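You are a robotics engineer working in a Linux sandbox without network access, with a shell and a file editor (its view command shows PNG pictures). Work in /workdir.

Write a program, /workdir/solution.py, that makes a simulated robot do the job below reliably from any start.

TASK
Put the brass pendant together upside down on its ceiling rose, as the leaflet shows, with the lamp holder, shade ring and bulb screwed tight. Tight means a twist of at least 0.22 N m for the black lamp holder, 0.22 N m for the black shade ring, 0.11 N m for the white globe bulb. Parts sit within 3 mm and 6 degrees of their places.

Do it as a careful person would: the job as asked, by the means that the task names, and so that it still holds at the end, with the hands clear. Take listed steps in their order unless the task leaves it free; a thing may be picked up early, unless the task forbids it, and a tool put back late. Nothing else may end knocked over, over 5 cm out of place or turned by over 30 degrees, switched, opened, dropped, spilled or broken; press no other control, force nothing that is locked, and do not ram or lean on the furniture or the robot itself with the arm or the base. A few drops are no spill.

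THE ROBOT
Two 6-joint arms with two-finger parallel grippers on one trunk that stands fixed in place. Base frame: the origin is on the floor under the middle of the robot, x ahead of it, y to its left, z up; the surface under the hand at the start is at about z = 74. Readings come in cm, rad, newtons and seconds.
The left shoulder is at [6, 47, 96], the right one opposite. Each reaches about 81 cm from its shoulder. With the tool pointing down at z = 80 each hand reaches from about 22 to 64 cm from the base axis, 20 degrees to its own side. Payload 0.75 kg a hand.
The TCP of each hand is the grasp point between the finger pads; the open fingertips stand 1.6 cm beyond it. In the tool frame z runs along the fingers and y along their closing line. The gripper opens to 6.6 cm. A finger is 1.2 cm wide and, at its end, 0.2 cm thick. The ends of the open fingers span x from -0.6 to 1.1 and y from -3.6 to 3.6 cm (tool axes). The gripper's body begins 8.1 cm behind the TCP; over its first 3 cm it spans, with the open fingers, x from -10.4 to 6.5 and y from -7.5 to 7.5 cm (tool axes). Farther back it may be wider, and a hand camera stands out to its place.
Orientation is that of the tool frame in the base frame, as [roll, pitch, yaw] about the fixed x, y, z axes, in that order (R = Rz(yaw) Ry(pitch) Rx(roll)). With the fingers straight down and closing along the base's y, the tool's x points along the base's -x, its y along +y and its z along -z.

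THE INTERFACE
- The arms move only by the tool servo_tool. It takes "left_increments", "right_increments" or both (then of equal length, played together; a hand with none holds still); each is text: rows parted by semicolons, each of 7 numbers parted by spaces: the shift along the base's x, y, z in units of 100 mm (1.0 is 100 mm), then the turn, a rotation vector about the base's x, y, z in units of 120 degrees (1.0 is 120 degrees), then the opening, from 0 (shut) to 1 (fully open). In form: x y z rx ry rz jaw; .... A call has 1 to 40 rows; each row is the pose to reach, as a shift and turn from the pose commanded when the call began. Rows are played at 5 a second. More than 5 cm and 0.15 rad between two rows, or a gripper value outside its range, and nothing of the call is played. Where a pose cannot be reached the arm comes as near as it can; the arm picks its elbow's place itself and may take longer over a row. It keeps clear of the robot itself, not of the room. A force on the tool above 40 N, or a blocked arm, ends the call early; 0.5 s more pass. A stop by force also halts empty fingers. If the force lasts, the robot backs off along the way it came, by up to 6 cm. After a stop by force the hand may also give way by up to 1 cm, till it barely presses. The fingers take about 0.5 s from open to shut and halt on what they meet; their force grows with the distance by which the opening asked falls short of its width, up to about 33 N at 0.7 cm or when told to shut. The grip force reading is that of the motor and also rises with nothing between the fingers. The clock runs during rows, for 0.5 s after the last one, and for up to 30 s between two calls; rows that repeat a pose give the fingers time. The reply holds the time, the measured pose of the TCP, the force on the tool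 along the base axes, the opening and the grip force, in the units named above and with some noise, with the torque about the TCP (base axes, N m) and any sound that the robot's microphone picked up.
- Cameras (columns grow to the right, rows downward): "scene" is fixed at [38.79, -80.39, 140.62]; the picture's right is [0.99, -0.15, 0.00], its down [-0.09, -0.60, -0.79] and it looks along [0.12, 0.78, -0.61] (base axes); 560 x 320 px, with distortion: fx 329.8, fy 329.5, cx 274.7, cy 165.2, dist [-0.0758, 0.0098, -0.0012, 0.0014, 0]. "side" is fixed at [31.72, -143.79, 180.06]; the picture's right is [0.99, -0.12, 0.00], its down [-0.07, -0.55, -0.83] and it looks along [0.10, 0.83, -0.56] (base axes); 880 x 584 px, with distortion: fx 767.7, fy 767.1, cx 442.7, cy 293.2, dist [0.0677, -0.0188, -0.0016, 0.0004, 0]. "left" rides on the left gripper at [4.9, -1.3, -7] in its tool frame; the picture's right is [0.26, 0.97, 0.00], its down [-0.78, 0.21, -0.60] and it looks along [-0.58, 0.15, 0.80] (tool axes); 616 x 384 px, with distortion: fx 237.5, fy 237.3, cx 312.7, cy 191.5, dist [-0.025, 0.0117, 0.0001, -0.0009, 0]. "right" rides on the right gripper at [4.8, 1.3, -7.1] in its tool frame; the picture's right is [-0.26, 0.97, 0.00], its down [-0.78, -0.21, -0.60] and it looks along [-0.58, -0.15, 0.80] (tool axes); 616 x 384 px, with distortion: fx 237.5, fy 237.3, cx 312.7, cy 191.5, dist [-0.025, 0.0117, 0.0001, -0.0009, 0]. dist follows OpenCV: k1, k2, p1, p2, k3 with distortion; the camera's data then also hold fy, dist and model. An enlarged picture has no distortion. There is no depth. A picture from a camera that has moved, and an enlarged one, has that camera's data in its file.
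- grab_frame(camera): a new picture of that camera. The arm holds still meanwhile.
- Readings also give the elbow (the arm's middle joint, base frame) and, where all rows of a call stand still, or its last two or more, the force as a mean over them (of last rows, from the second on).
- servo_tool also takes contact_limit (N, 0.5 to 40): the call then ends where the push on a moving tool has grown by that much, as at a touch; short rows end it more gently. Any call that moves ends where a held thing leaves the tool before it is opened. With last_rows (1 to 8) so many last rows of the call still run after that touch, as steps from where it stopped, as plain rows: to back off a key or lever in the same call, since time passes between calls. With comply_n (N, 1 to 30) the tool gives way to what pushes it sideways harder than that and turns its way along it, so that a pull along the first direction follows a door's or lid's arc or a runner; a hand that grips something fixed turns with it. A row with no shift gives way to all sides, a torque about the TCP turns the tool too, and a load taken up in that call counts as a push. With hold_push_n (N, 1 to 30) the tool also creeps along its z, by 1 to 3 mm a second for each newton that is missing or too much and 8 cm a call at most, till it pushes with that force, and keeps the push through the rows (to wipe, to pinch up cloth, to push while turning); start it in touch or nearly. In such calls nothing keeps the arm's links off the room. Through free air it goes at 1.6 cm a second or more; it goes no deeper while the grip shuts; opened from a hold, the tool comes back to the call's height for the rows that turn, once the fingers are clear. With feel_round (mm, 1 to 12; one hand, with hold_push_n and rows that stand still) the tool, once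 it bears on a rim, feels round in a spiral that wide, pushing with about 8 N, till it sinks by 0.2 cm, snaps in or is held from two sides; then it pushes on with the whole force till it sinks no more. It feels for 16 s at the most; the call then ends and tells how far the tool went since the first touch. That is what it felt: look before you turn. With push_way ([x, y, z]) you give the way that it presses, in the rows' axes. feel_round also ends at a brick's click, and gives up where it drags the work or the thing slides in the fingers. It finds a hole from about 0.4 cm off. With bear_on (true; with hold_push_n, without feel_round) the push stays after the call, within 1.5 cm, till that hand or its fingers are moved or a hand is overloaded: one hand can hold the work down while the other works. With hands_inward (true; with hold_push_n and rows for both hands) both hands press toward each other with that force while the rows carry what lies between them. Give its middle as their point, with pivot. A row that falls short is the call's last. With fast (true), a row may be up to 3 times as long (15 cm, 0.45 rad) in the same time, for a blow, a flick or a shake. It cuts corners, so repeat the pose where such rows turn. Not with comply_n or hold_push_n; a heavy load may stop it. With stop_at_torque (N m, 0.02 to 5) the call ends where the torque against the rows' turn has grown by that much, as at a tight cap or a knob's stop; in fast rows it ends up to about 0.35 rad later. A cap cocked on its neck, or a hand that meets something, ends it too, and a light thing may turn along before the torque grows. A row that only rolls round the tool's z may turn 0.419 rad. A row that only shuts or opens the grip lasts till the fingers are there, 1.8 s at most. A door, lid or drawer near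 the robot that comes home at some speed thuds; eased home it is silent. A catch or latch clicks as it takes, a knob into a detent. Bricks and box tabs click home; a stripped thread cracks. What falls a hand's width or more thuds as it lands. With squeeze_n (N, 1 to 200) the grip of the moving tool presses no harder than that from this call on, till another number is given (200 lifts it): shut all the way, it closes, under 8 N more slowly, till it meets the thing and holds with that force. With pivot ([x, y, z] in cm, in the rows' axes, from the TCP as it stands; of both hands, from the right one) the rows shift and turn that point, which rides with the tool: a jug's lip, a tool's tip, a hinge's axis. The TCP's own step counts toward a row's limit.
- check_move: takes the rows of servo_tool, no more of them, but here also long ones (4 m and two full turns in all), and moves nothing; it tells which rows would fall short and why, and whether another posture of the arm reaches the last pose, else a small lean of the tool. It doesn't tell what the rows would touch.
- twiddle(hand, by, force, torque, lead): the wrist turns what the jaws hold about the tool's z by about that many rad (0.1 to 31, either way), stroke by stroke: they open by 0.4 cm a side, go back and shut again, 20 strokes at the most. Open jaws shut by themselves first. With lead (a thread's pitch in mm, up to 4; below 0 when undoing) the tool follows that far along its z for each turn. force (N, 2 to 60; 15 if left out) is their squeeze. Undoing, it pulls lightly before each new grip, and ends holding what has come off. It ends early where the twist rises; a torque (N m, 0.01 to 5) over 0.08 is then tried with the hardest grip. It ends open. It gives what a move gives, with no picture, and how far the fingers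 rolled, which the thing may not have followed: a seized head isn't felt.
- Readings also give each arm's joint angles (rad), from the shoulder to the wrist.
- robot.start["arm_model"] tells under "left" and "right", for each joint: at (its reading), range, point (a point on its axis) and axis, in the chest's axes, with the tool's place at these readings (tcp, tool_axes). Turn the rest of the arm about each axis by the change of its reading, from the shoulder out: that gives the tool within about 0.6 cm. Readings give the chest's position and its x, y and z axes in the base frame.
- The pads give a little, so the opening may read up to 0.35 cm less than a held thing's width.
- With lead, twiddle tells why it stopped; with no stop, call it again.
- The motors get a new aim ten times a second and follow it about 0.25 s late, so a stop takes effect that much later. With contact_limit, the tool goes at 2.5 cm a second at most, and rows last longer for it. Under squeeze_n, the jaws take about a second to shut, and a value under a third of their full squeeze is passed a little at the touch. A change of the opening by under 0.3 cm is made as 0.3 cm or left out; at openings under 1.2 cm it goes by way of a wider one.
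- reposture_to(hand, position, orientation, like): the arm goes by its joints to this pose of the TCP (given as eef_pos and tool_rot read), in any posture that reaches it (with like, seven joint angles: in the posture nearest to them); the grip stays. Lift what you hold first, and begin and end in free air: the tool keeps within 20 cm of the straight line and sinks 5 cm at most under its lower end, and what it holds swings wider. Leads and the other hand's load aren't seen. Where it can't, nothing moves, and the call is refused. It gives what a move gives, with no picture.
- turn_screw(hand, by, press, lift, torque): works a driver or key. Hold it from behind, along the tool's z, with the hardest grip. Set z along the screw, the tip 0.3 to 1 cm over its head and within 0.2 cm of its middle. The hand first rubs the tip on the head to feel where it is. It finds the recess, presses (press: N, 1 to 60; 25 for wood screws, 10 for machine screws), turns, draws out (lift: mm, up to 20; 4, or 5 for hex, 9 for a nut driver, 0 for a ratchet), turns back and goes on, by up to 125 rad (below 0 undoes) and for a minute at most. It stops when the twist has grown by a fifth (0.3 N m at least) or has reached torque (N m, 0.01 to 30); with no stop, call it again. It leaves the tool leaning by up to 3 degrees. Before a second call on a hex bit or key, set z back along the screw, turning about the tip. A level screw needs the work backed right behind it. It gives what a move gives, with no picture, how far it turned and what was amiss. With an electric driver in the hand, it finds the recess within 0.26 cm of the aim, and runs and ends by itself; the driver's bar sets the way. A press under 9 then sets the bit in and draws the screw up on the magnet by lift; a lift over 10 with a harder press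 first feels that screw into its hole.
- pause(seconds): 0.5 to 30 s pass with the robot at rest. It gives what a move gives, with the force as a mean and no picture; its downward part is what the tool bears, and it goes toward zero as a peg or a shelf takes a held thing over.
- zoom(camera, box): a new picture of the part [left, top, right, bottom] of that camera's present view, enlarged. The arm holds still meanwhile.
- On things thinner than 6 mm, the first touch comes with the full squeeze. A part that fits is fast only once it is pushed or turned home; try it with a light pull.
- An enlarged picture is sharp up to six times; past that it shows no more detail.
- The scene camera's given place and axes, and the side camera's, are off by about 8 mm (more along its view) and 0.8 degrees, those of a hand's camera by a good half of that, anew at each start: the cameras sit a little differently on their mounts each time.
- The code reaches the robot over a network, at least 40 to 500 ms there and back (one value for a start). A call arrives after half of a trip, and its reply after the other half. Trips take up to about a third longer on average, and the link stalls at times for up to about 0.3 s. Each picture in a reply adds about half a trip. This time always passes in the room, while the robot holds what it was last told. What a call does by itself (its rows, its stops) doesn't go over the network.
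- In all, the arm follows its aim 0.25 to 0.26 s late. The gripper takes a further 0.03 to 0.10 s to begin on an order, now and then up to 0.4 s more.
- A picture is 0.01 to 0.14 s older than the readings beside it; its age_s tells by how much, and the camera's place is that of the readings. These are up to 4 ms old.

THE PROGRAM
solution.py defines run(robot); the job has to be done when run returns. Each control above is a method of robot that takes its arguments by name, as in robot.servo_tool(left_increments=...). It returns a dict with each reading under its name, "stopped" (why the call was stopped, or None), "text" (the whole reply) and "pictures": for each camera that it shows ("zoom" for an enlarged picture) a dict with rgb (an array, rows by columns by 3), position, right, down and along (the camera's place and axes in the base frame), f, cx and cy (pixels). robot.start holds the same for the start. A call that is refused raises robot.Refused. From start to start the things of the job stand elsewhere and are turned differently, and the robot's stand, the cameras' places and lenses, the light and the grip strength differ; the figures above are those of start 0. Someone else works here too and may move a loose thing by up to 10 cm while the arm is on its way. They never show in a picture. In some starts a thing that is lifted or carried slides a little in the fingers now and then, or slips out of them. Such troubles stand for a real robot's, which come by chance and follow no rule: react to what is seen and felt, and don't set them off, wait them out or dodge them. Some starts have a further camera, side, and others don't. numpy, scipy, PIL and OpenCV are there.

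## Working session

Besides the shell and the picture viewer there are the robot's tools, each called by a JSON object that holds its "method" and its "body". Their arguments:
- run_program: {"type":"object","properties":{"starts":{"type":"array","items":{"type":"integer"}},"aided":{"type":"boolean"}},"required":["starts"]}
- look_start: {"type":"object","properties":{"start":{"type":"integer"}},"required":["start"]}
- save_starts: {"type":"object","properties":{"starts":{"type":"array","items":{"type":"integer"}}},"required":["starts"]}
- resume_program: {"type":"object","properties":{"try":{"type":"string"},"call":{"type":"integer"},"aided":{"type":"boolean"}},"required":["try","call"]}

Start 0 reads:
t: 0.0
left_eef_pos: [41.61, 26.01, 101.42]
left_tool_rot: [3.133, -0.012, 3.138]
left_ft_force: [-0.3, -0.9, -0.1]
left_moment: [0.04, -0.02, -0.01]
left_opening: 6.61
left_grasp_force: 0.1
left_joint angles: [0.532, 0.199, 0.0, 1.466, 0.0, 1.492, 0.529]
left_elbow: [16.21, 41.0, 124.2]
right_eef_pos: [33.08, -12.11, 102.61]
right_tool_rot: [-3.128, -0.01, -3.136]
right_ft_force: [0.1, 1.1, 0.8]
right_moment: [-0.02, 0.01, 0.0]
right_opening: 6.61
right_grasp_force: 0.1
right_joint angles: [0.911, 0.298, 0.0, 1.283, 0.0, 1.578, 0.906]
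right_elbow: [14.91, -35.51, 122.9]
chest position: [0.01, 0.0, 95.99]
chest axes: [[1.0, -0.0002, 0.0], [0.0002, 1.0, 0.0], [0.0, 0.0, 1.0]]
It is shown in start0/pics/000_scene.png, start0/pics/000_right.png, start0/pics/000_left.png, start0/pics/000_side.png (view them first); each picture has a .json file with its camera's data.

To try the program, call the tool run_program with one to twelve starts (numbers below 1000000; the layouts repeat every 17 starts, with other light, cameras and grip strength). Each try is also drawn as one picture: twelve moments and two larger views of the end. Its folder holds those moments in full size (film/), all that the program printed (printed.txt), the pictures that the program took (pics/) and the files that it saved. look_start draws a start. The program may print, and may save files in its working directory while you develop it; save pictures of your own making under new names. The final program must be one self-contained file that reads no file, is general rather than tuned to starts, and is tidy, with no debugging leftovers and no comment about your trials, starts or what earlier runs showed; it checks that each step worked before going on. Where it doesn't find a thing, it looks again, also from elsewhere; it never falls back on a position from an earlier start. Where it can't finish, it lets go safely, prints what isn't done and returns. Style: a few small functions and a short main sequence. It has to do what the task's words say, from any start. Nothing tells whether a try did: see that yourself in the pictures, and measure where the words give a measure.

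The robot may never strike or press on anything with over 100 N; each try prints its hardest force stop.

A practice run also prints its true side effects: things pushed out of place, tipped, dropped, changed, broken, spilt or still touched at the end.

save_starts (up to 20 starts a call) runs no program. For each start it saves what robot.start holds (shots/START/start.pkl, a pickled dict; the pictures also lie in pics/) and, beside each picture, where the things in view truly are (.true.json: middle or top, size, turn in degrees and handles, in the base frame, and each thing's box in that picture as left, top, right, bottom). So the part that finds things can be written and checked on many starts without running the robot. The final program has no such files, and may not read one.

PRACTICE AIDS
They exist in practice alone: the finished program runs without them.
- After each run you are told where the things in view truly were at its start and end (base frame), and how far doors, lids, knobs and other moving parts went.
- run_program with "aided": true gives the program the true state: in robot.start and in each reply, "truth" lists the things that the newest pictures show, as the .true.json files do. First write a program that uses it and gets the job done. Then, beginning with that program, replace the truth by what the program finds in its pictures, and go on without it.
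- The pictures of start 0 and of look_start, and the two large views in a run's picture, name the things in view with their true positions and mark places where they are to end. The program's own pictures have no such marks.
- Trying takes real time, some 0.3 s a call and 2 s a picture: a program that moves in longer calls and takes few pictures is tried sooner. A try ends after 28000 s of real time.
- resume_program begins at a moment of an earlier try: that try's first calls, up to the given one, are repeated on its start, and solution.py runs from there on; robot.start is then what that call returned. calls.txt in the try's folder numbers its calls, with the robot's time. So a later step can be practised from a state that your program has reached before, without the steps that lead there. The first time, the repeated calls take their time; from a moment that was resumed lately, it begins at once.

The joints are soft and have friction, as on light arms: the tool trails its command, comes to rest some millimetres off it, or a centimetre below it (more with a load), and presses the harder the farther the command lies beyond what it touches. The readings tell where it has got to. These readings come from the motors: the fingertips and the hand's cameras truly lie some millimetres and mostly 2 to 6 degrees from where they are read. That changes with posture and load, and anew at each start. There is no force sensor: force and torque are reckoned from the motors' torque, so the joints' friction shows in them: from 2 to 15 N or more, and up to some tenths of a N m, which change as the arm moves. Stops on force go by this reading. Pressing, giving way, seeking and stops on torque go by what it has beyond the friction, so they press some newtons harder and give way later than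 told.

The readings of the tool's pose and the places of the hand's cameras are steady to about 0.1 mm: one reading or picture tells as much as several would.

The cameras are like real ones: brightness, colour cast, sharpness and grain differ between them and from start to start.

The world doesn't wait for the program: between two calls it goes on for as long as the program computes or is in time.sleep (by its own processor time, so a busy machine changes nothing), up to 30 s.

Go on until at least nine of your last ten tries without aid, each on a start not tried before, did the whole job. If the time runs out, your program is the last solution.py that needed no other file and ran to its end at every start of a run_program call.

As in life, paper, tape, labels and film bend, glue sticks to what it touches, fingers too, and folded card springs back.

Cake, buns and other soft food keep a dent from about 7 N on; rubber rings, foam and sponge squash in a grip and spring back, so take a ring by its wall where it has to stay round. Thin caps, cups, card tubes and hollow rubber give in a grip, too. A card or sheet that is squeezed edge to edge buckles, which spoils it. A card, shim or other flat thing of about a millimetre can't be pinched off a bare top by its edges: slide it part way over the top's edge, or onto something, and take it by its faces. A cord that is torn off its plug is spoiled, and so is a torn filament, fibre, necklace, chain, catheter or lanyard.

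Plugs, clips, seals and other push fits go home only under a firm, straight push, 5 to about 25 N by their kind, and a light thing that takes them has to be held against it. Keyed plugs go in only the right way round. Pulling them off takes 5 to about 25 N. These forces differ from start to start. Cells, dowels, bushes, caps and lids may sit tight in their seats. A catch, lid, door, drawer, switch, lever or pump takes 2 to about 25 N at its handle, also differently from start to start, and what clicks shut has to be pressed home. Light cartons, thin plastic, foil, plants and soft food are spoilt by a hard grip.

```bash
cd /workdir; ls -laR . | head -60; cat start0/pics/*.json; nproc; free -g; python3 -c "import cv2, scipy, numpy; print(cv2.__version__, scipy.__version__, numpy.__version__)"
```

```text
.:
total 16
drwxr-xr-x  4 agent agent 4096 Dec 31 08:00 .
drwxr-xr-x 22 root  root  4096 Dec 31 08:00 ..
drwxr-xr-x  2 agent agent 4096 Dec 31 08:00 pics
drwxr-xr-x  3 agent agent 4096 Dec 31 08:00 start0

./pics:
total 8
drwxr-xr-x 2 agent agent 4096 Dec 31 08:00 .
drwxr-xr-x 4 agent agent 4096 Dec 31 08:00 ..

./start0:
total 12
drwxr-xr-x 3 agent agent 4096 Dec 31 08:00 .
drwxr-xr-x 4 agent agent 4096 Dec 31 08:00 ..
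drwxr-xr-x 2 agent agent 4096 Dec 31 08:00 pics

./start0/pics:
total 1712
drwxr-xr-x 2 agent agent   4096 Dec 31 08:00 .
drwxr-xr-x 3 agent agent   4096 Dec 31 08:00 ..
-rw-r--r-- 1 agent agent    269 Jan  1  1970 000_left.json
-rw-r--r-- 1 agent agent 295593 Jan  1  1970 000_left.png
-rw-r--r-- 1 agent agent    276 Jan  1  1970 000_right.json
-rw-r--r-- 1 agent agent 368110 Jan  1  1970 000_right.png
-rw-r--r-- 1 agent agent    276 Jan  1  1970 000_scene.json
-rw-r--r-- 1 agent agent 247746 Jan  1  1970 000_scene.png
-rw-r--r-- 1 agent agent    277 Jan  1  1970 000_side.json
-rw-r--r-- 1 agent agent 808168 Jan  1  1970 000_side.png
{"position": [36.8, 24.72, 108.35], "right": [-0.254, 0.9672, 0.0114], "down": [0.7842, 0.199, 0.5877], "along": [0.5661, 0.1582, -0.809], "f": 237.5, "cx": 312.7, "cy": 191.5, "fy": 237.3, "dist": [-0.025, 0.0117, 0.0001, -0.0009, 0], "model": "radial", "age_s": 0.03}{"position": [28.39, -10.75, 109.73], "right": [0.2505, 0.968, -0.0161], "down": [0.7835, -0.1929, 0.5906], "along": [0.5687, -0.1605, -0.8068], "f": 237.5, "cx": 312.7, "cy": 191.5, "fy": 237.3, "dist": [-0.025, 0.0117, 0.0001, -0.0009, 0], "model": "radial", "age_s": 0.044}{"position": [38.79, -80.39, 140.62], "right": [0.9886, -0.1504, 0.0], "down": [-0.0917, -0.6029, -0.7925], "along": [0.1192, 0.7835, -0.6098], "f": 329.8, "cx": 274.7, "cy": 165.2, "fy": 329.5, "dist": [-0.0758, 0.0098, -0.0012, 0.0014, 0], "model": "radial", "age_s": 0.107}{"position": [31.72, -143.79, 180.06], "right": [0.9922, -0.1247, 0.0], "down": [-0.0692, -0.5509, -0.8317], "along": [0.1037, 0.8252, -0.5552], "f": 767.7, "cx": 442.7, "cy": 293.2, "fy": 767.1, "dist": [0.0677, -0.0188, -0.0016, 0.0004, 0], "model": "radial", "age_s": 0.094}2
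               total        used        free      shared  buff/cache   available
Mem:               3           0           3           0           0           3
Swap:              0           0           0
4.12.0 1.16.1 2.3.5
```

View /workdir/start0/pics/000_scene.png

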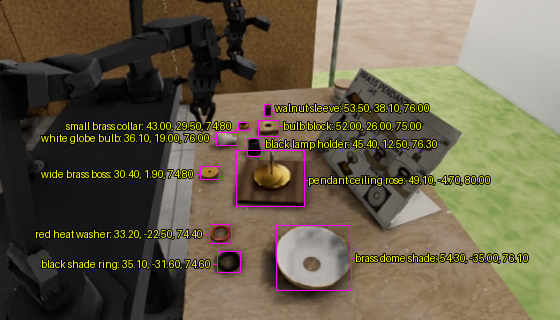

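View /workdir/start0/pics/000_side.png

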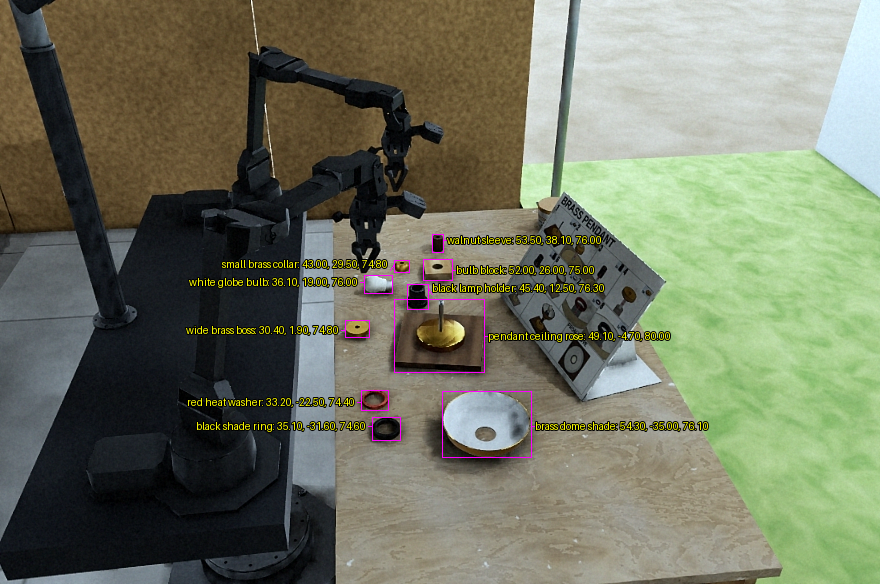

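View /workdir/start0/pics/000_left.png

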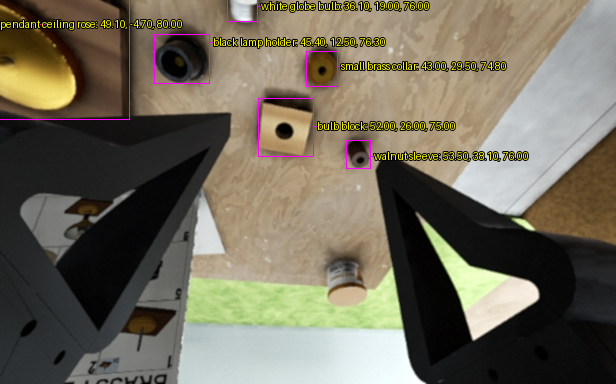

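View /workdir/start0/pics/000_right.png

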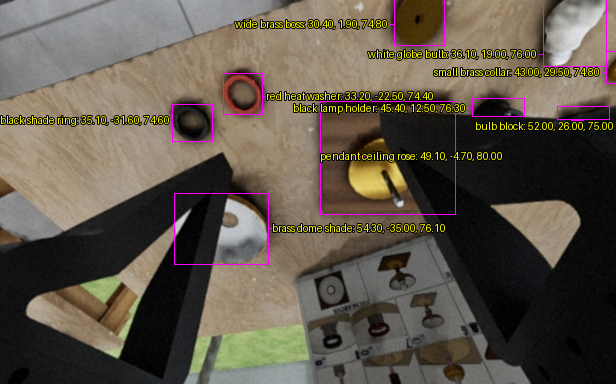

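{"method": "save_starts", "body": {"starts": [0,1,2,3,4,5,6,7,8,9,10,11,12,13,14,15,16]}}

```text
shots/0: start.pkl, pics/000_scene.true.json, pics/000_right.true.json, pics/000_left.true.json, pics/000_side.true.json
shots/1: start.pkl, pics/000_scene.true.json, pics/000_right.true.json, pics/000_left.true.json, pics/000_side.true.json
shots/2: start.pkl, pics/000_scene.true.json, pics/000_right.true.json, pics/000_left.true.json, pics/000_side.true.json
shots/3: start.pkl, pics/000_scene.true.json, pics/000_right.true.json, pics/000_left.true.json, pics/000_side.true.json
shots/4: start.pkl, pics/000_scene.true.json, pics/000_right.true.json, pics/000_left.true.json, pics/000_side.true.json
shots/5: start.pkl, pics/000_scene.true.json, pics/000_right.true.json, pics/000_left.true.json, pics/000_side.true.json
shots/6: start.pkl, pics/000_scene.true.json, pics/000_right.true.json, pics/000_left.true.json, pics/000_side.true.json
shots/7: start.pkl, pics/000_scene.true.json, pics/000_right.true.json, pics/000_left.true.json, pics/000_side.true.json
shots/8: start.pkl, pics/000_scene.true.json, pics/000_right.true.json, pics/000_left.true.json, pics/000_side.true.json
shots/9: start.pkl, pics/000_scene.true.json, pics/000_right.true.json, pics/000_left.true.json, pics/000_side.true.json
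shots/10: start.pkl, pics/000_scene.true.json, pics/000_right.true.json, pics/000_left.true.json, pics/000_side.true.json
shots/11: start.pkl, pics/000_scene.true.json, pics/000_right.true.json, pics/000_left.true.json, pics/000_side.true.json
shots/12: start.pkl, pics/000_scene.true.json, pics/000_right.true.json, pics/000_left.true.json, pics/000_side.true.json
shots/13: start.pkl, pics/000_scene.true.json, pics/000_right.true.json, pics/000_left.true.json, pics/000_side.true.json
shots/14: start.pkl, pics/000_scene.true.json, pics/000_right.true.json, pics/000_left.true.json, pics/000_side.true.json
shots/15: start.pkl, pics/000_scene.true.json, pics/000_right.true.json, pics/000_left.true.json, pics/000_side.true.json
shots/16: start.pkl, pics/000_scene.true.json, pics/000_right.true.json, pics/000_left.true.json, pics/000_side.true.json
```

```bash
cd /workdir; ls shots shots/0 shots/0/pics; cat shots/0/pics/*scene.true.json; python3 -c "
import pickle
d=pickle.load(open('shots/0/start.pkl','rb'))
for k,v in d.items():
    if k=='pictures':
        for c,p in v.items(): print(c,{a:(b if a!='rgb' else b.shape) for a,b in p.items()})
    else: print(k,':',v)
"
```

```text
shots:
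0
1
10
11
12
13
14
15
16
2
3
4
5
6
7
8
9

shots/0:
pics
start.pkl

shots/0/pics:
000_left.json
000_left.png
000_left.true.json
000_right.json
000_right.png
000_right.true.json
000_scene.json
000_scene.png
000_scene.true.json
000_side.json
000_side.png
000_side.true.json
{"time_s": 0.0, "things": [{"name": "pendant ceiling rose", "centre": [49.1, -4.7, 80.0], "size": [19.0, 19.0, 12.1], "yaw": -102.0, "tilt": 0, "foot_top_z": [74.0, 86.1], "box": [236, 150, 304, 206]}, {"name": "small brass collar", "centre": [43.0, 29.5, 74.8], "size": [4.0, 3.8, 1.6], "yaw": -169.0, "tilt": 0, "foot_top_z": [74.0, 75.6], "box": [238, 122, 249, 130]}, {"name": "walnut sleeve", "centre": [53.5, 38.1, 76.0], "size": [2.9, 2.8, 4.0], "yaw": 104.0, "tilt": 0, "foot_top_z": [74.0, 78.0], "box": [264, 104, 271, 116]}, {"name": "wide brass boss", "centre": [30.4, 1.9, 74.8], "size": [5.4, 5.1, 1.6], "yaw": -114.0, "tilt": 0, "foot_top_z": [74.0, 75.6], "box": [200, 166, 219, 179]}, {"name": "brass dome shade", "centre": [54.3, -35.0, 76.1], "size": [17.0, 17.0, 4.3], "yaw": -168.0, "tilt": 0, "foot_top_z": [74.0, 78.3], "handles": [[62.3, -33.2, 77.4], [46.3, -36.7, 77.4]], "box": [276, 225, 351, 290]}, {"name": "red heat washer", "centre": [33.2, -22.5, 74.4], "size": [5.4, 5.4, 0.8], "yaw": -59.0, "tilt": 0, "foot_top_z": [74.0, 74.8], "box": [209, 224, 231, 243]}, {"name": "black lamp holder", "centre": [45.4, 12.5, 76.3], "size": [5.0, 5.0, 4.6], "yaw": -36.0, "tilt": 0, "foot_top_z": [74.0, 78.6], "box": [247, 138, 261, 156]}, {"name": "black shade ring", "centre": [35.1, -31.6, 74.6], "size": [5.4, 5.4, 1.2], "yaw": -104.0, "tilt": 0, "foot_top_z": [74.0, 75.2], "box": [217, 251, 240, 272]}, {"name": "white globe bulb", "centre": [36.1, 19.0, 76.0], "size": [4.5, 4.5, 7.1], "yaw": 86.0, "tilt":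 78, "foot_top_z": [72.3, 79.7], "box": [216, 132, 237, 145]}, {"name": "bulb block", "centre": [52.0, 26.0, 75.0], "size": [7.0, 7.0, 2.0], "yaw": -90.0, "tilt": 0, "foot_top_z": [74.0, 76.0], "box": [258, 120, 279, 136]}]}stopped : None
text : t: 0.0
left_eef_pos: [41.61, 26.01, 101.42]
left_tool_rot: [3.133, -0.012, 3.138]
left_ft_force: [-0.3, -0.9, -0.1]
left_moment: [0.04, -0.02, -0.01]
left_opening: 6.61
left_grasp_force: 0.1
left_joint angles: [0.532, 0.199, 0.0, 1.466, 0.0, 1.492, 0.529]
left_elbow: [16.21, 41.0, 124.2]
right_eef_pos: [33.08, -12.11, 102.61]
right_tool_rot: [-3.128, -0.01, -3.136]
right_ft_force: [0.1, 1.1, 0.8]
right_moment: [-0.02, 0.01, 0.0]
right_opening: 6.61
right_grasp_force: 0.1
right_joint angles: [0.911, 0.298, 0.0, 1.283, 0.0, 1.578, 0.906]
right_elbow: [14.91, -35.51, 122.9]
chest position: [0.01, 0.0, 95.99]
chest axes: [[1.0, -0.0002, 0.0], [0.0002, 1.0, 0.0], [0.0, 0.0, 1.0]]
t : 0.0
left_eef_pos : [41.61, 26.01, 101.42]
left_tool_rot : [3.133, -0.012, 3.138]
left_ft_force : [-0.3, -0.9, -0.1]
left_moment : [0.04, -0.02, -0.01]
left_opening : 6.61
left_grasp_force : 0.1
left_joint angles : [0.532, 0.199, 0.0, 1.466, 0.0, 1.492, 0.529]
left_elbow : [16.21, 41.0, 124.2]
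right_eef_pos : [33.08, -12.11, 102.61]
right_tool_rot : [-3.128, -0.01, -3.136]
right_ft_force : [0.1, 1.1, 0.8]
right_moment : [-0.02, 0.01, 0.0]
right_opening : 6.61
right_grasp_force : 0.1
right_joint angles : [0.911, 0.298, 0.0, 1.283, 0.0, 1.578, 0.906]
right_elbow : [14.91, -35.51, 122.9]
chest position : [0.01, 0.0, 95.99]
chest axes : [[1.0, -0.0002, 0.0], [0.0002, 1.0, 0.0], [0.0, 0.0, 1.0]]
scene {'position': array([ 38.79, -80.39, 140.62]), 'right': array([ 0.9886, -0.1504,  0.    ]), 'down': array([-0.0917, -0.6029, -0.7925]), 'along': array([ 0.1192,  0.7835, -0.6098]), 'f': 329.8, 'cx': 274.7, 'cy': 165.2, 'fy': 329.5, 'dist': array([-0.0758,  0.0098, -0.0012,  0.0014,  0.    ]), 'model': 'radial', 'age_s': 0.107, 'rgb': (320, 560, 3)}
right {'position': array([ 28.39, -10.75, 109.73]), 'right': array([ 0.2505,  0.968 , -0.0161]), 'down': array([ 0.7835, -0.1929,  0.5906]), 'along': array([ 0.5687, -0.1605, -0.8068]), 'f': 237.5, 'cx': 312.7, 'cy': 191.5, 'fy': 237.3, 'dist': array([-0.025 ,  0.0117,  0.0001, -0.0009,  0.    ]), 'model': 'radial', 'age_s': 0.044, 'rgb': (384, 616, 3)}
left {'position': array([ 36.8 ,  24.72, 108.35]), 'right': array([-0.254 ,  0.9672,  0.0114]), 'down': array([0.7842, 0.199 , 0.5877]), 'along': array([ 0.5661,  0.1582, -0.809 ]), 'f': 237.5, 'cx': 312.7, 'cy': 191.5, 'fy': 237.3, 'dist': array([-0.025 ,  0.0117,  0.0001, -0.0009,  0.    ]), 'model': 'radial', 'age_s': 0.03, 'rgb': (384, 616, 3)}
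side {'position': array([  31.72, -143.79,  180.06]), 'right': array([ 0.9922, -0.1247,  0.    ]), 'down': array([-0.0692, -0.5509, -0.8317]), 'along': array([ 0.1037,  0.8252, -0.5552]), 'f': 767.7, 'cx': 442.7, 'cy': 293.2, 'fy': 767.1, 'dist': array([ 0.0677, -0.0188, -0.0016,  0.0004,  0.    ]), 'model': 'radial', 'age_s': 0.094, 'rgb': (584, 880, 3)}
arm_model : {'left': {'at': [0.53285, 0.19949, 0.0, 1.4659, -0.00017, 1.49156, 0.52936], 'range': [[-3.05433, 3.05433], [-1.81514, 1.22173], [0.0, 0.0], [0.03491, 3.10669], [-3.05433, 3.05433], [-1.8326, 2.19911], [-3.05433, 3.05433]], 'point': [[6.0, 47.0, -4.8], [6.0, 47.0, 0.0], [6.0, 47.0, 0.0], [16.15, 41.02, 28.23], [33.3, 30.9, 26.34], [41.87, 25.85, 25.39], [41.74, 25.93, 14.92]], 'axis': [[0.0, 0.0, -1.0], [0.5079, 0.8614, 0.0], [0.0, 0.0, 0.0], [0.5079, 0.8614, 0.0], [-0.8575, 0.5057, 0.0944], [0.508, 0.8614, 0.0002], [0.0131, -0.0079, 0.9999]], 'slides': [False, False, False, False, False, False, False], 'tcp': [41.62, 26.0, 5.42], 'tool_axes': [[-0.9999, 0.0026, 0.0124], [0.0027, 1.0, 0.0079], [-0.0123, 0.0079, -0.9999]]}, 'right': {'at': [0.91089, 0.29915, 0.0, 1.28282, 0.0, 1.57725, 0.90513], 'range': [[-3.05433, 3.05433], [-1.81514, 1.22173], [0.0, 0.0], [0.03491, 3.10669], [-3.05433, 3.05433], [-1.8326, 2.19911], [-3.05433, 3.05433]], 'point': [[6.0, -47.0, -4.8], [6.0, -47.0, 0.0], [6.0, -47.0, 0.0], [14.91, -35.52, 26.91], [27.17, -19.72, 26.69], [33.3, -11.82, 26.58], [33.18, -11.96, 16.11]], 'axis': [[0.0, 0.0, 1.0], [-0.7901, 0.613, 0.0], [0.0, 0.0, 0.0], [-0.7901, 0.613, 0.0], [0.6129, 0.79, -0.0111], [-0.7901, 0.613, 0.0], [-0.0107, -0.0138, -0.9998]], 'slides': [False, False, False, False, False, False, False], 'tcp': [33.09, -12.09, 6.61], 'tool_axes': [[-0.9999, -0.0051, 0.01], [-0.0052, 0.9999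, -0.0138], [-0.0099, -0.0138, -0.9999]]}}
```

```bash
cd /workdir; cat > solution.py <<'EOF'
def run(robot):
    r = robot.zoom(camera="side", box=[490, 180, 680, 410])
    print(r.keys(), r["text"], r["pictures"]["zoom"]["rgb"].shape)
    robot.zoom(camera="side", box=[490, 230, 610, 320])
    robot.zoom(camera="side", box=[520, 290, 670, 400])
    robot.zoom(camera="right", box=[290, 230, 520, 384])
    robot.zoom(camera="side", box=[340, 225, 490, 325])
    robot.zoom(camera="side", box=[340, 290, 490, 390])
    robot.zoom(camera="side", box=[350, 370, 540, 470])
    robot.zoom(camera="left", box=[140, 20, 240, 100])
    robot.zoom(camera="left", box=[250, 40, 390, 180])
EOF
python3 - <<'EOF'
import json,glob
for s in range(17):
    th={}
    for f in glob.glob(f'/workdir/shots/{s}/pics/*.true.json'):
        for t in json.load(open(f))['things']: th[t['name']]=t
    print('start',s)
    for n,t in sorted(th.items()): print('   ',n,t['centre'],t['size'],t['yaw'],t['tilt'],t['foot_top_z'])
EOF
```

```text
start 0
    black lamp holder [45.4, 12.5, 76.3] [5.0, 5.0, 4.6] -36.0 0 [74.0, 78.6]
    black shade ring [35.1, -31.6, 74.6] [5.4, 5.4, 1.2] -104.0 0 [74.0, 75.2]
    brass dome shade [54.3, -35.0, 76.1] [17.0, 17.0, 4.3] -168.0 0 [74.0, 78.3]
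    bulb block [52.0, 26.0, 75.0] [7.0, 7.0, 2.0] -90.0 0 [74.0, 76.0]
    pendant ceiling rose [49.1, -4.7, 80.0] [19.0, 19.0, 12.1] -102.0 0 [74.0, 86.1]
    red heat washer [33.2, -22.5, 74.4] [5.4, 5.4, 0.8] -59.0 0 [74.0, 74.8]
    small brass collar [43.0, 29.5, 74.8] [4.0, 3.8, 1.6] -169.0 0 [74.0, 75.6]
    walnut sleeve [53.5, 38.1, 76.0] [2.9, 2.8, 4.0] 104.0 0 [74.0, 78.0]
    white globe bulb [36.1, 19.0, 76.0] [4.5, 4.5, 7.1] 86.0 78 [72.3, 79.7]
    wide brass boss [30.4, 1.9, 74.8] [5.4, 5.1, 1.6] -114.0 0 [74.0, 75.6]
start 1
    black lamp holder [38.6, 15.3, 76.3] [5.0, 5.0, 4.6] -44.0 0 [74.0, 78.6]
    black shade ring [34.6, -45.1, 74.6] [5.4, 5.4, 1.2] 94.0 0 [74.0, 75.2]
    brass dome shade [53.4, -41.9, 76.1] [17.0, 17.0, 4.3] -107.0 0 [74.0, 78.3]
    bulb block [54.2, 22.7, 75.0] [7.0, 7.0, 2.0] -73.0 0 [74.0, 76.0]
    pendant ceiling rose [40.5, -13.4, 80.0] [19.0, 19.0, 12.1] -124.0 0 [74.0, 86.1]
    red heat washer [36.7, -34.2, 74.4] [5.4, 5.4, 0.8] 60.0 0 [74.0, 74.8]
    small brass collar [40.0, 24.6, 74.8] [4.0, 3.8, 1.6] 105.0 0 [74.0, 75.6]
    walnut sleeve [40.9, 7.5, 76.0] [2.9, 2.8, 4.0] 5.0 0 [74.0, 78.0]
    white globe bulb [58.3, 30.0, 76.0] [4.5, 4.5, 7.1] 61.0 78 [72.2, 79.8]
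    wide brass boss [27.0, 12.5, 74.8] [5.4, 5.1, 1.6] -171.0 0 [74.0, 75.6]
start 2
    black lamp holder [34.1, -16.6, 76.3] [5.0, 5.0, 4.6] -78.0 0 [74.0, 78.6]
    black shade ring [36.4, -46.8, 74.6] [5.4, 5.4, 1.2] -70.0 0 [74.0, 75.2]
    brass dome shade [51.1, -49.3, 76.1] [17.0, 17.0, 4.3] 81.0 0 [74.0, 78.3]
    bulb block [52.0, 16.0, 75.0] [7.0, 7.0, 2.0] -90.0 0 [74.0, 76.0]
    pendant ceiling rose [50.2, -21.5, 80.0] [19.0, 19.0, 12.1] -178.0 0 [74.0, 86.1]
    red heat washer [34.5, -31.7, 74.4] [5.4, 5.4, 0.8] -105.0 0 [74.0, 74.8]
    small brass collar [41.4, -1.9, 74.8] [4.0, 3.8, 1.6] -153.0 0 [74.0, 75.6]
    walnut sleeve [61.2, 15.7, 76.0] [2.9, 2.8, 4.0] 124.0 0 [74.0, 78.0]
    white globe bulb [38.9, 20.6, 76.0] [4.5, 4.5, 7.1] 85.0 78 [72.6, 79.3]
    wide brass boss [61.8, 0.6, 74.8] [5.4, 5.1, 1.6] -96.0 0 [74.0, 75.6]
start 3
    black lamp holder [45.5, 5.5, 76.3] [5.0, 5.0, 4.6] -125.0 0 [74.0, 78.6]
    black shade ring [33.5, -40.7, 74.6] [5.4, 5.4, 1.2] 166.0 0 [74.0, 75.2]
    brass dome shade [64.6, -39.6, 76.1] [17.0, 17.0, 4.3] -176.0 0 [74.0, 78.3]
    bulb block [52.0, 16.0, 75.0] [7.0, 7.0, 2.0] -90.0 0 [74.0, 76.0]
    pendant ceiling rose [48.2, -14.6, 80.0] [19.0, 19.0, 12.1] -88.0 0 [74.0, 86.1]
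    red heat washer [46.2, -37.1, 74.4] [5.4, 5.4, 0.8] -111.0 0 [74.0, 74.8]
    small brass collar [59.5, 7.6, 74.8] [4.0, 3.8, 1.6] -21.0 0 [74.0, 75.6]
    walnut sleeve [33.6, 1.3, 76.0] [2.9, 2.8, 4.0] -39.0 0 [74.0, 78.0]
    white globe bulb [45.7, 24.5, 76.0] [4.5, 4.5, 7.1] 47.0 78 [72.6, 79.3]
    wide brass boss [31.8, 10.2, 74.8] [5.4, 5.1, 1.6] -140.0 0 [74.0, 75.6]
start 4
    black lamp holder [50.3, 2.7, 76.3] [5.0, 5.0, 4.6] 43.0 0 [74.0, 78.6]
    black shade ring [35.0, -53.4, 74.6] [5.4, 5.4, 1.2] -179.0 0 [74.0, 75.2]
    brass dome shade [54.7, -49.4, 76.1] [17.0, 17.0, 4.3] 116.0 0 [74.0, 78.3]
    bulb block [52.0, 16.0, 75.0] [7.0, 7.0, 2.0] -90.0 0 [74.0, 76.0]
    pendant ceiling rose [50.0, -17.2, 80.0] [19.0, 19.0, 12.1] 89.0 0 [74.0, 86.1]
    red heat washer [29.6, -21.8, 74.4] [5.4, 5.4, 0.8] -177.0 0 [74.0, 74.8]
    small brass collar [63.1, 13.4, 74.8] [4.0, 3.8, 1.6] -59.0 0 [74.0, 75.6]
    walnut sleeve [38.4, 1.4, 76.0] [2.9, 2.8, 4.0] 156.0 0 [74.0, 78.0]
    white globe bulb [49.8, 23.6, 76.0] [4.5, 4.5, 7.1] -63.0 78 [72.9, 79.1]
    wide brass boss [38.4, 18.8, 74.8] [5.4, 5.1, 1.6] -169.0 0 [74.0, 75.6]
start 5
    black lamp holder [40.6, 16.3, 76.3] [5.0, 5.0, 4.6] -154.0 0 [74.0, 78.6]
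    black shade ring [32.9, -30.6, 74.6] [5.4, 5.4, 1.2] -3.0 0 [74.0, 75.2]
    brass dome shade [49.3, -31.6, 76.1] [17.0, 17.0, 4.3] -160.0 0 [74.0, 78.3]
    bulb block [47.0, 31.0, 75.0] [7.0, 7.0, 2.0] -90.0 0 [74.0, 76.0]
    pendant ceiling rose [47.6, -0.4, 80.0] [19.0, 19.0, 12.1] -80.0 0 [74.0, 86.1]
    red heat washer [29.7, -15.4, 74.4] [5.4, 5.4, 0.8] -103.0 0 [74.0, 74.8]
    small brass collar [55.0, 16.1, 74.8] [4.0, 3.8, 1.6] -51.0 0 [74.0, 75.6]
    walnut sleeve [59.9, 22.8, 76.0] [2.9, 2.8, 4.0] 176.0 0 [74.0, 78.0]
    white globe bulb [27.7, 9.4, 76.0] [4.5, 4.5, 7.1] -23.0 78 [72.2, 79.8]
    wide brass boss [37.9, 28.8, 74.8] [5.4, 5.1, 1.6] 160.0 0 [74.0, 75.6]
start 6
    black lamp holder [54.3, 45.0, 76.3] [5.0, 5.0, 4.6] -124.0 0 [74.0, 78.6]
    black shade ring [32.7, -30.1, 74.6] [5.4, 5.4, 1.2] -93.0 0 [74.0, 75.2]
    brass dome shade [51.6, -40.1, 76.1] [17.0, 17.0, 4.3] -137.0 0 [74.0, 78.3]
    bulb block [52.0, 31.0, 75.0] [7.0, 7.0, 2.0] -90.0 0 [74.0, 76.0]
    pendant ceiling rose [52.4, -11.5, 80.0] [19.0, 19.0, 12.1] 0.0 0 [74.0, 86.1]
    red heat washer [32.3, -16.9, 74.4] [5.4, 5.4, 0.8] 147.0 0 [74.0, 74.8]
    small brass collar [51.6, 13.5, 74.8] [4.0, 3.8, 1.6] -158.0 0 [74.0, 75.6]
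    walnut sleeve [31.7, 6.2, 76.0] [2.9, 2.8, 4.0] -137.0 0 [74.0, 78.0]
    white globe bulb [70.3, 31.2, 76.0] [4.5, 4.5, 7.1] 68.0 78 [72.2, 79.8]
    wide brass boss [42.5, 11.6, 74.8] [5.4, 5.1, 1.6] -99.0 0 [74.0, 75.6]
start 7
    black lamp holder [38.3, 15.2, 76.3] [5.0, 5.0, 4.6] -134.0 0 [74.0, 78.6]
    black shade ring [34.3, -32.5, 74.6] [5.4, 5.4, 1.2] -136.0 0 [74.0, 75.2]
    brass dome shade [54.0, -34.0, 76.1] [17.0, 17.0, 4.3] -62.0 0 [74.0, 78.3]
    bulb block [52.0, 26.0, 75.0] [7.0, 7.0, 2.0] -90.0 0 [74.0, 76.0]
    pendant ceiling rose [51.5, -7.4, 80.0] [19.0, 19.0, 12.1] -95.0 0 [74.0, 86.1]
    red heat washer [32.1, -15.2, 74.4] [5.4, 5.4, 0.8] -114.0 0 [74.0, 74.8]
    small brass collar [43.8, 23.6, 74.8] [4.0, 3.8, 1.6] 153.0 0 [74.0, 75.6]
    walnut sleeve [48.7, 7.5, 76.0] [2.9, 2.8, 4.0] 58.0 0 [74.0, 78.0]
    white globe bulb [65.2, 18.2, 76.0] [4.5, 4.5, 7.1] -130.0 78 [72.8, 79.1]
    wide brass boss [60.1, 8.9, 74.8] [5.4, 5.1, 1.6] 90.0 0 [74.0, 75.6]
start 8
    black lamp holder [36.6, 21.3, 76.3] [5.0, 5.0, 4.6] 153.0 0 [74.0, 78.6]
    black shade ring [27.6, -34.9, 74.6] [5.4, 5.4, 1.2] -113.0 0 [74.0, 75.2]
    brass dome shade [41.7, -35.9, 76.1] [17.0, 17.0, 4.3] 92.0 0 [74.0, 78.3]
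    bulb block [50.3, 28.9, 75.0] [7.0, 7.0, 2.0] -117.0 0 [74.0, 76.0]
    pendant ceiling rose [36.7, 0.0, 80.0] [19.0, 19.0, 12.1] 6.0 0 [74.0, 86.1]
    pendant leaflet [70.0, 4.9, 87.3] [42.0, 19.3, 26.5] -89.0 0 [74.0, 100.5]
    red heat washer [26.1, -17.1, 74.4] [5.4, 5.4, 0.8] 106.0 0 [74.0, 74.8]
    small brass collar [33.0, 36.9, 74.8] [4.0, 3.8, 1.6] 74.0 0 [74.0, 75.6]
    walnut sleeve [54.6, -1.0, 76.0] [2.9, 2.8, 4.0] 50.0 0 [74.0, 78.0]
    white globe bulb [57.7, 17.8, 76.0] [4.5, 4.5, 7.1] 177.0 78 [72.3, 79.6]
    wide brass boss [24.0, 19.8, 74.8] [5.4, 5.1, 1.6] -117.0 0 [74.0, 75.6]
start 9
    black lamp holder [58.8, 32.7, 76.3] [5.0, 5.0, 4.6] 62.0 0 [74.0, 78.6]
    black shade ring [34.0, -25.1, 74.6] [5.4, 5.4, 1.2] -177.0 0 [74.0, 75.2]
    brass dome shade [50.1, -31.0, 76.1] [17.0, 17.0, 4.3] 162.0 0 [74.0, 78.3]
    bulb block [47.0, 31.0, 75.0] [7.0, 7.0, 2.0] -90.0 0 [74.0, 76.0]
    pendant ceiling rose [48.8, -7.2, 80.0] [19.0, 19.0, 12.1] -170.0 0 [74.0, 86.1]
    pendant leaflet [75.8, 6.7, 87.3] [42.0, 19.3, 26.5] -91.0 0 [74.0, 100.5]
    red heat washer [32.9, -6.3, 74.4] [5.4, 5.4, 0.8] 73.0 0 [74.0, 74.8]
    small brass collar [30.7, 4.7, 74.8] [4.0, 3.8, 1.6] 144.0 0 [74.0, 75.6]
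    walnut sleeve [52.2, 9.0, 76.0] [2.9, 2.8, 4.0] 69.0 0 [74.0, 78.0]
    white globe bulb [33.6, 19.3, 76.0] [4.5, 4.5, 7.1] -24.0 78 [72.9, 79.1]
    wide brass boss [52.9, 19.4, 74.8] [5.4, 5.1, 1.6] 136.0 0 [74.0, 75.6]
start 10
    black lamp holder [34.1, 9.8, 76.3] [5.0, 5.0, 4.6] -123.0 0 [74.0, 78.6]
    black shade ring [36.2, -32.7, 74.6] [5.4, 5.4, 1.2] -97.0 0 [74.0, 75.2]
    brass dome shade [52.4, -25.8, 76.1] [17.0, 17.0, 4.3] 109.0 0 [74.0, 78.3]
    bulb block [52.0, 26.0, 75.0] [7.0, 7.0, 2.0] -90.0 0 [74.0, 76.0]
    pendant ceiling rose [51.5, -1.8, 80.0] [19.0, 19.0, 12.1] -76.0 0 [74.0, 86.1]
    red heat washer [34.8, -24.9, 74.4] [5.4, 5.4, 0.8] -93.0 0 [74.0, 74.8]
    small brass collar [53.8, 34.6, 74.8] [4.0, 3.8, 1.6] -80.0 0 [74.0, 75.6]
    walnut sleeve [31.3, -8.2, 76.0] [2.9, 2.8, 4.0] 168.0 0 [74.0, 78.0]
    white globe bulb [35.2, 19.7, 76.0] [4.5, 4.5, 7.1] 40.0 78 [72.7, 79.3]
    wide brass boss [55.8, 15.8, 74.8] [5.4, 5.1, 1.6] -137.0 0 [74.0, 75.6]
start 11
    black lamp holder [50.7, 16.5, 76.3] [5.0, 5.0, 4.6] -133.0 0 [74.0, 78.6]
    black shade ring [33.7, -22.7, 74.6] [5.4, 5.4, 1.2] -117.0 0 [74.0, 75.2]
    brass dome shade [49.4, -39.1, 76.1] [17.0, 17.0, 4.3] 23.0 0 [74.0, 78.3]
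    bulb block [47.0, 31.0, 75.0] [7.0, 7.0, 2.0] -90.0 0 [74.0, 76.0]
    pendant ceiling rose [43.5, 0.7, 80.0] [19.0, 19.0, 12.1] -87.0 0 [74.0, 86.1]
    red heat washer [47.7, -15.3, 74.4] [5.4, 5.4, 0.8] -65.0 0 [74.0, 74.8]
    small brass collar [59.2, 10.9, 74.8] [4.0, 3.8, 1.6] -119.0 0 [74.0, 75.6]
    walnut sleeve [65.3, 31.5, 76.0] [2.9, 2.8, 4.0] 139.0 0 [74.0, 78.0]
    white globe bulb [60.5, 23.7, 76.0] [4.5, 4.5, 7.1] 51.0 78 [72.6, 79.3]
    wide brass boss [26.9, 27.3, 74.8] [5.4, 5.1, 1.6] 102.0 0 [74.0, 75.6]
start 12
    black lamp holder [38.1, 12.1, 76.3] [5.0, 5.0, 4.6] 4.0 0 [74.0, 78.6]
    black shade ring [48.6, -25.2, 74.6] [5.4, 5.4, 1.2] 145.0 0 [74.0, 75.2]
    brass dome shade [32.4, -41.9, 76.1] [17.0, 17.0, 4.3] -102.0 0 [74.0, 78.3]
    bulb block [42.0, 26.0, 75.0] [7.0, 7.0, 2.0] -90.0 0 [74.0, 76.0]
    pendant ceiling rose [39.1, -4.7, 80.0] [19.0, 19.0, 12.1] 171.0 0 [74.0, 86.1]
    pendant leaflet [67.4, 2.9, 87.3] [42.0, 19.3, 26.5] -87.0 0 [74.0, 100.5]
    red heat washer [24.4, -23.7, 74.4] [5.4, 5.4, 0.8] -82.0 0 [74.0, 74.8]
    small brass collar [28.6, 27.0, 74.8] [4.0, 3.8, 1.6] 157.0 0 [74.0, 75.6]
    walnut sleeve [48.7, 34.6, 76.0] [2.9, 2.8, 4.0] 56.0 0 [74.0, 78.0]
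    white globe bulb [22.0, 12.9, 76.0] [4.5, 4.5, 7.1] 158.0 78 [72.4, 79.6]
    wide brass boss [50.8, 24.5, 74.8] [5.4, 5.1, 1.6] -69.0 0 [74.0, 75.6]
start 13
    black lamp holder [39.6, -1.5, 76.3] [5.0, 5.0, 4.6] -83.0 0 [74.0, 78.6]
    black shade ring [25.9, -44.0, 74.6] [5.4, 5.4, 1.2] -107.0 0 [74.0, 75.2]
    brass dome shade [47.4, -43.8, 76.1] [17.0, 17.0, 4.3] 109.0 0 [74.0, 78.3]
    bulb block [47.0, 16.0, 75.0] [7.0, 7.0, 2.0] -90.0 0 [74.0, 76.0]
    pendant ceiling rose [39.2, -18.1, 80.0] [19.0, 19.0, 12.1] 2.0 0 [74.0, 86.1]
    pendant leaflet [73.3, -24.6, 87.3] [42.0, 19.3, 26.5] -96.0 0 [74.0, 100.5]
    red heat washer [31.4, -34.1, 74.4] [5.4, 5.4, 0.8] -79.0 0 [74.0, 74.8]
    small brass collar [51.3, 0.9, 74.8] [4.0, 3.8, 1.6] -25.0 0 [74.0, 75.6]
    walnut sleeve [58.7, 16.9, 76.0] [2.9, 2.8, 4.0] 125.0 0 [74.0, 78.0]
    white globe bulb [49.6, 25.2, 76.0] [4.5, 4.5, 7.1] 108.0 78 [72.7, 79.3]
    wide brass boss [33.8, 10.0, 74.8] [5.4, 5.1, 1.6] 21.0 0 [74.0, 75.6]
start 14
    black lamp holder [43.9, 25.2, 76.3] [5.0, 5.0, 4.6] -164.0 0 [74.0, 78.6]
    black shade ring [35.0, -28.6, 74.6] [5.4, 5.4, 1.2] -112.0 0 [74.0, 75.2]
    brass dome shade [55.6, -27.5, 76.1] [17.0, 17.0, 4.3] 167.0 0 [74.0, 78.3]
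    bulb block [52.0, 31.0, 75.0] [7.0, 7.0, 2.0] -90.0 0 [74.0, 76.0]
    pendant ceiling rose [51.6, -1.8, 80.0] [19.0, 19.0, 12.1] -90.0 0 [74.0, 86.1]
    red heat washer [38.3, -19.8, 74.4] [5.4, 5.4, 0.8] -88.0 0 [74.0, 74.8]
    small brass collar [36.4, 22.6, 74.8] [4.0, 3.8, 1.6] 45.0 0 [74.0, 75.6]
    walnut sleeve [36.7, 5.7, 76.0] [2.9, 2.8, 4.0] 66.0 0 [74.0, 78.0]
    white globe bulb [32.9, 11.8, 76.0] [4.5, 4.5, 7.1] -179.0 78 [73.1, 78.9]
    wide brass boss [54.9, 43.0, 74.8] [5.4, 5.1, 1.6] 58.0 0 [74.0, 75.6]
start 15
    black lamp holder [50.7, 31.2, 76.3] [5.0, 5.0, 4.6] -159.0 0 [74.0, 78.6]
    black shade ring [25.4, -39.3, 74.6] [5.4, 5.4, 1.2] -83.0 0 [74.0, 75.2]
    brass dome shade [44.7, -34.0, 76.1] [17.0, 17.0, 4.3] -122.0 0 [74.0, 78.3]
    bulb block [42.0, 26.0, 75.0] [7.0, 7.0, 2.0] -90.0 0 [74.0, 76.0]
    pendant ceiling rose [37.8, -2.5, 80.0] [19.0, 19.0, 12.1] 3.0 0 [74.0, 86.1]
    pendant leaflet [70.2, -3.1, 87.3] [42.0, 19.3, 26.5] -95.0 0 [74.0, 100.5]
    red heat washer [27.6, -28.8, 74.4] [5.4, 5.4, 0.8] -112.0 0 [74.0, 74.8]
    small brass collar [21.1, 13.6, 74.8] [4.0, 3.8, 1.6] 34.0 0 [74.0, 75.6]
    walnut sleeve [54.9, 7.0, 76.0] [2.9, 2.8, 4.0] -177.0 0 [74.0, 78.0]
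    white globe bulb [52.6, -6.3, 76.0] [4.5, 4.5, 7.1] 167.0 78 [72.2, 79.8]
    wide brass boss [29.1, 33.7, 74.8] [5.4, 5.1, 1.6] -126.0 0 [74.0, 75.6]
start 16
    black lamp holder [52.1, 13.4, 76.3] [5.0, 5.0, 4.6] -17.0 0 [74.0, 78.6]
    black shade ring [32.8, -28.6, 74.6] [5.4, 5.4, 1.2] -64.0 0 [74.0, 75.2]
    brass dome shade [54.6, -23.4, 76.1] [17.0, 17.0, 4.3] -90.0 0 [74.0, 78.3]
    bulb block [52.0, 26.0, 75.0] [7.0, 7.0, 2.0] -90.0 0 [74.0, 76.0]
    pendant ceiling rose [51.8, -3.3, 80.0] [19.0, 19.0, 12.1] -87.0 0 [74.0, 86.1]
    red heat washer [32.1, -11.3, 74.4] [5.4, 5.4, 0.8] -128.0 0 [74.0, 74.8]
    small brass collar [44.9, 13.9, 74.8] [4.0, 3.8, 1.6] -7.0 0 [74.0, 75.6]
    walnut sleeve [43.7, 33.2, 76.0] [2.9, 2.8, 4.0] 24.0 0 [74.0, 78.0]
    white globe bulb [63.6, 23.2, 76.0] [4.5, 4.5, 7.1] 42.0 78 [72.6, 79.3]
    wide brass boss [35.3, 8.3, 74.8] [5.4, 5.1, 1.6] 144.0 0 [74.0, 75.6]
```

{"method": "run_program", "body": {"starts": [0], "aided": true}}

```text
start 0: the program ran to its end; ended at 4 s after 9 calls; force stops 0; side effects: none; picture: runs/002_start0/film.png
truly, at the start (base frame, cm): pendant ceiling rose middle [49.1, -4.7, 80.0], turned -102.0 degrees; small brass collar middle [43.0, 29.5, 74.8], turned -169.0 degrees; walnut sleeve middle [53.5, 38.1, 76.0], turned 104.0 degrees; wide brass boss middle [30.4, 1.9, 74.8], turned -114.0 degrees; brass dome shade middle [54.3, -35.0, 76.1], turned -168.0 degrees; red heat washer middle [33.2, -22.5, 74.4], turned -59.0 degrees; black lamp holder middle [45.4, 12.5, 76.3], turned -36.0 degrees; black shade ring middle [35.1, -31.6, 74.6], turned -104.0 degrees; white globe bulb middle [36.1, 19.0, 76.0], turned 86.0 degrees; bulb block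 middle [52.0, 26.0, 75.0], turned -90.0 degrees
truly, at the end (base frame, cm): pendant ceiling rose middle [49.1, -4.7, 80.0], turned -102.0 degrees; small brass collar middle [43.0, 29.5, 74.8], turned -169.0 degrees; walnut sleeve middle [53.5, 38.1, 76.0], turned 104.0 degrees; wide brass boss middle [30.4, 1.9, 74.8], turned -114.0 degrees; brass dome shade middle [54.3, -35.0, 76.1], turned -168.0 degrees; red heat washer middle [33.2, -22.5, 74.4], turned -59.0 degrees; black lamp holder middle [45.4, 12.5, 76.3], turned -36.0 degrees; black shade ring middle [35.1, -31.6, 74.6], turned -104.0 degrees; white globe bulb middle [36.1, 19.0, 76.0], turned 86.0 degrees; bulb block middle [52.0, 26.0, 75.0], turned -90.0 degrees
dict_keys(['stopped', 'text', '2.53 times; it has an f, cx and cy of its own', 'truth', 'pictures']) 2.53 times; it has an f, cx and cy of its own (580, 880, 3)
```

```bash
cd /workdir; ls -R runs; cat runs/002_start0/calls.txt; cat runs/002_start0/pics/001*.json
```

```text
runs:
002_start0

runs/002_start0:
calls.txt
film
film.png
pics
printed.txt
solution.py

runs/002_start0/film:
00_0s.png
01_0s.png
02_0s.png
03_0s.png
04_0s.png
05_0s.png
06_4s.png
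07_4s.png
08_4s.png
09_4s.png
10_4s.png
11_4s.png

runs/002_start0/pics:
000_left.json
000_left.png
000_right.json
000_right.png
000_scene.json
000_scene.png
000_side.json
000_side.png
001_zoom.json
001_zoom.png
002_zoom.json
002_zoom.png
003_zoom.json
003_zoom.png
004_zoom.json
004_zoom.png
005_zoom.json
005_zoom.png
006_zoom.json
006_zoom.png
007_zoom.json
007_zoom.png
008_zoom.json
008_zoom.png
009_zoom.json
009_zoom.png
1 0.2 s zoom
2 0.6 s zoom
3 1.0 s zoom
4 1.4 s zoom
5 1.8 s zoom
6 2.2 s zoom
7 2.8 s zoom
8 3.2 s zoom
9 3.6 s zoom
{"position": [31.72, -143.79, 180.06], "right": [0.9922, -0.1247, 0.0], "down": [-0.0692, -0.5509, -0.8317], "along": [0.1037, 0.8252, -0.5552], "f": 1938.9, "cx": 82.6, "cy": 285.2, "age_s": 0.084}
```

View /workdir/runs/002_start0/film.png

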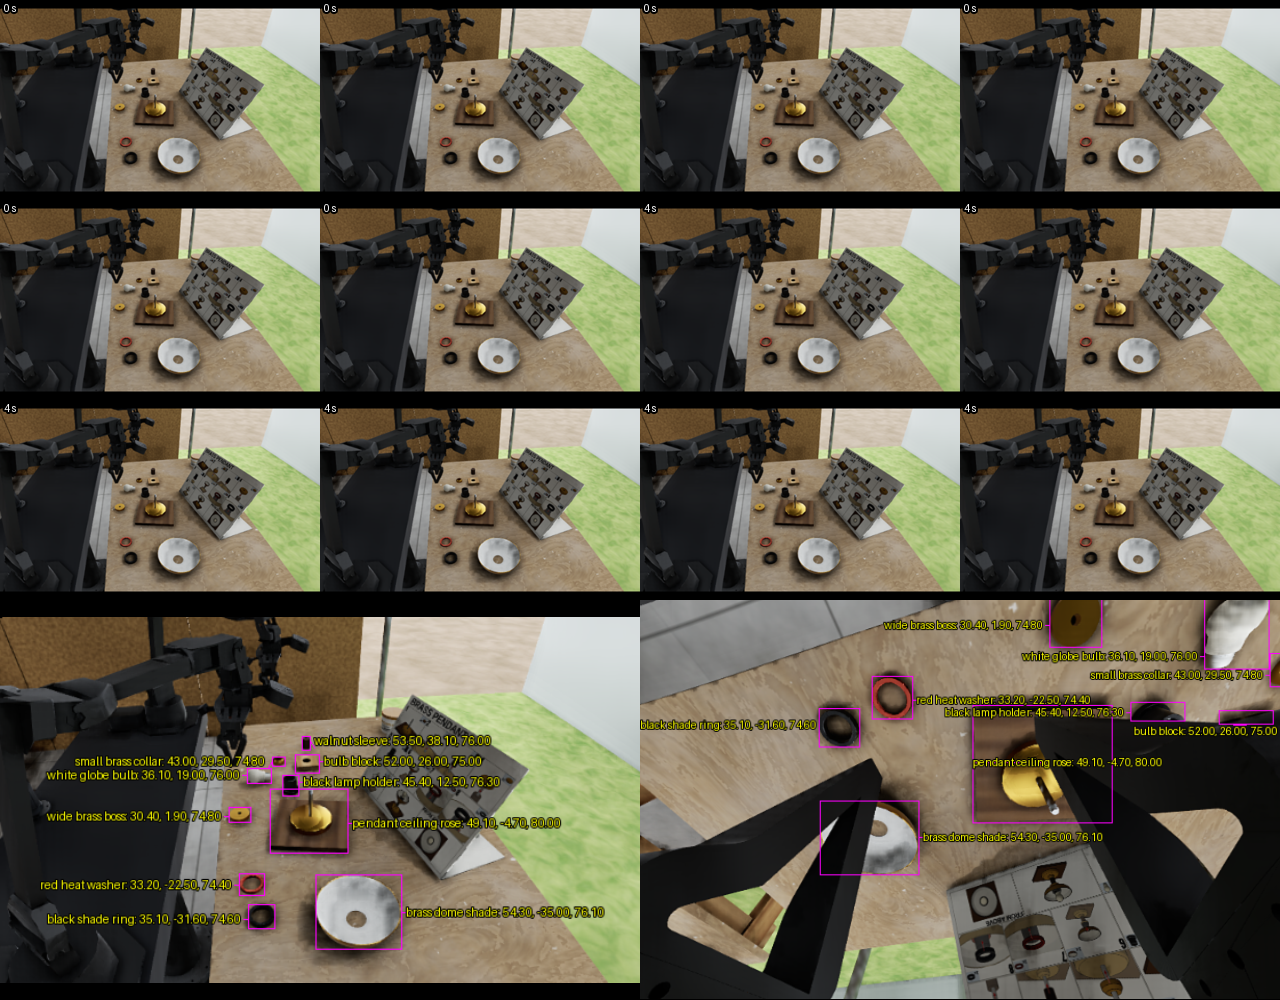

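```bash
cd /workdir; mkdir -p tools tmp; cat > tools/mont.py <<'EOF'
import sys, cv2, numpy as np
def mont(files, out, cols=3, w=600, rot=False, labels=None):
    ims=[]
    for i,f in enumerate(files):
        im=cv2.imread(f) if isinstance(f,str) else f
        if rot: im=im[::-1,::-1]
        im=cv2.resize(im,(w,int(im.shape[0]*w/im.shape[1])),interpolation=cv2.INTER_AREA if w<im.shape[1] else cv2.INTER_CUBIC)
        lab=labels[i] if labels else ('/'.join(f.split('/')[-3::2]) if isinstance(f,str) else str(i))
        cv2.putText(im,lab,(3,14),0,0.45,(0,0,0),3); cv2.putText(im,lab,(3,14),0,0.45,(0,255,255),1)
        ims.append(im)
    h=max(i.shape[0] for i in ims)
    rows=(len(ims)+cols-1)//cols
    M=np.zeros((rows*h,cols*w,3),np.uint8)
    for k,im in enumerate(ims):
        M[(k//cols)*h:(k//cols)*h+im.shape[0],(k%cols)*w:(k%cols+1)*w]=im
    cv2.imwrite(out,M)
if __name__=='__main__':
    mont(sys.argv[4:],sys.argv[1],int(sys.argv[2]),int(sys.argv[3]))
EOF
python3 tools/mont.py tmp/m.png 2 800 runs/002_start0/pics/00[5-9]_zoom.png runs/002_start0/pics/001_zoom.png
python3 -c "
import cv2
cv2.imwrite('tmp/l.png',cv2.imread('runs/002_start0/pics/004_zoom.png')[::-1,::-1])"
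python3 tools/mont.py tmp/m2.png 3 560 shots/{1,2,3,4,5,6,7,8,9,10,11,12}/pics/000_scene.png
```

```text
(no output)
```

View /workdir/tmp/m.png

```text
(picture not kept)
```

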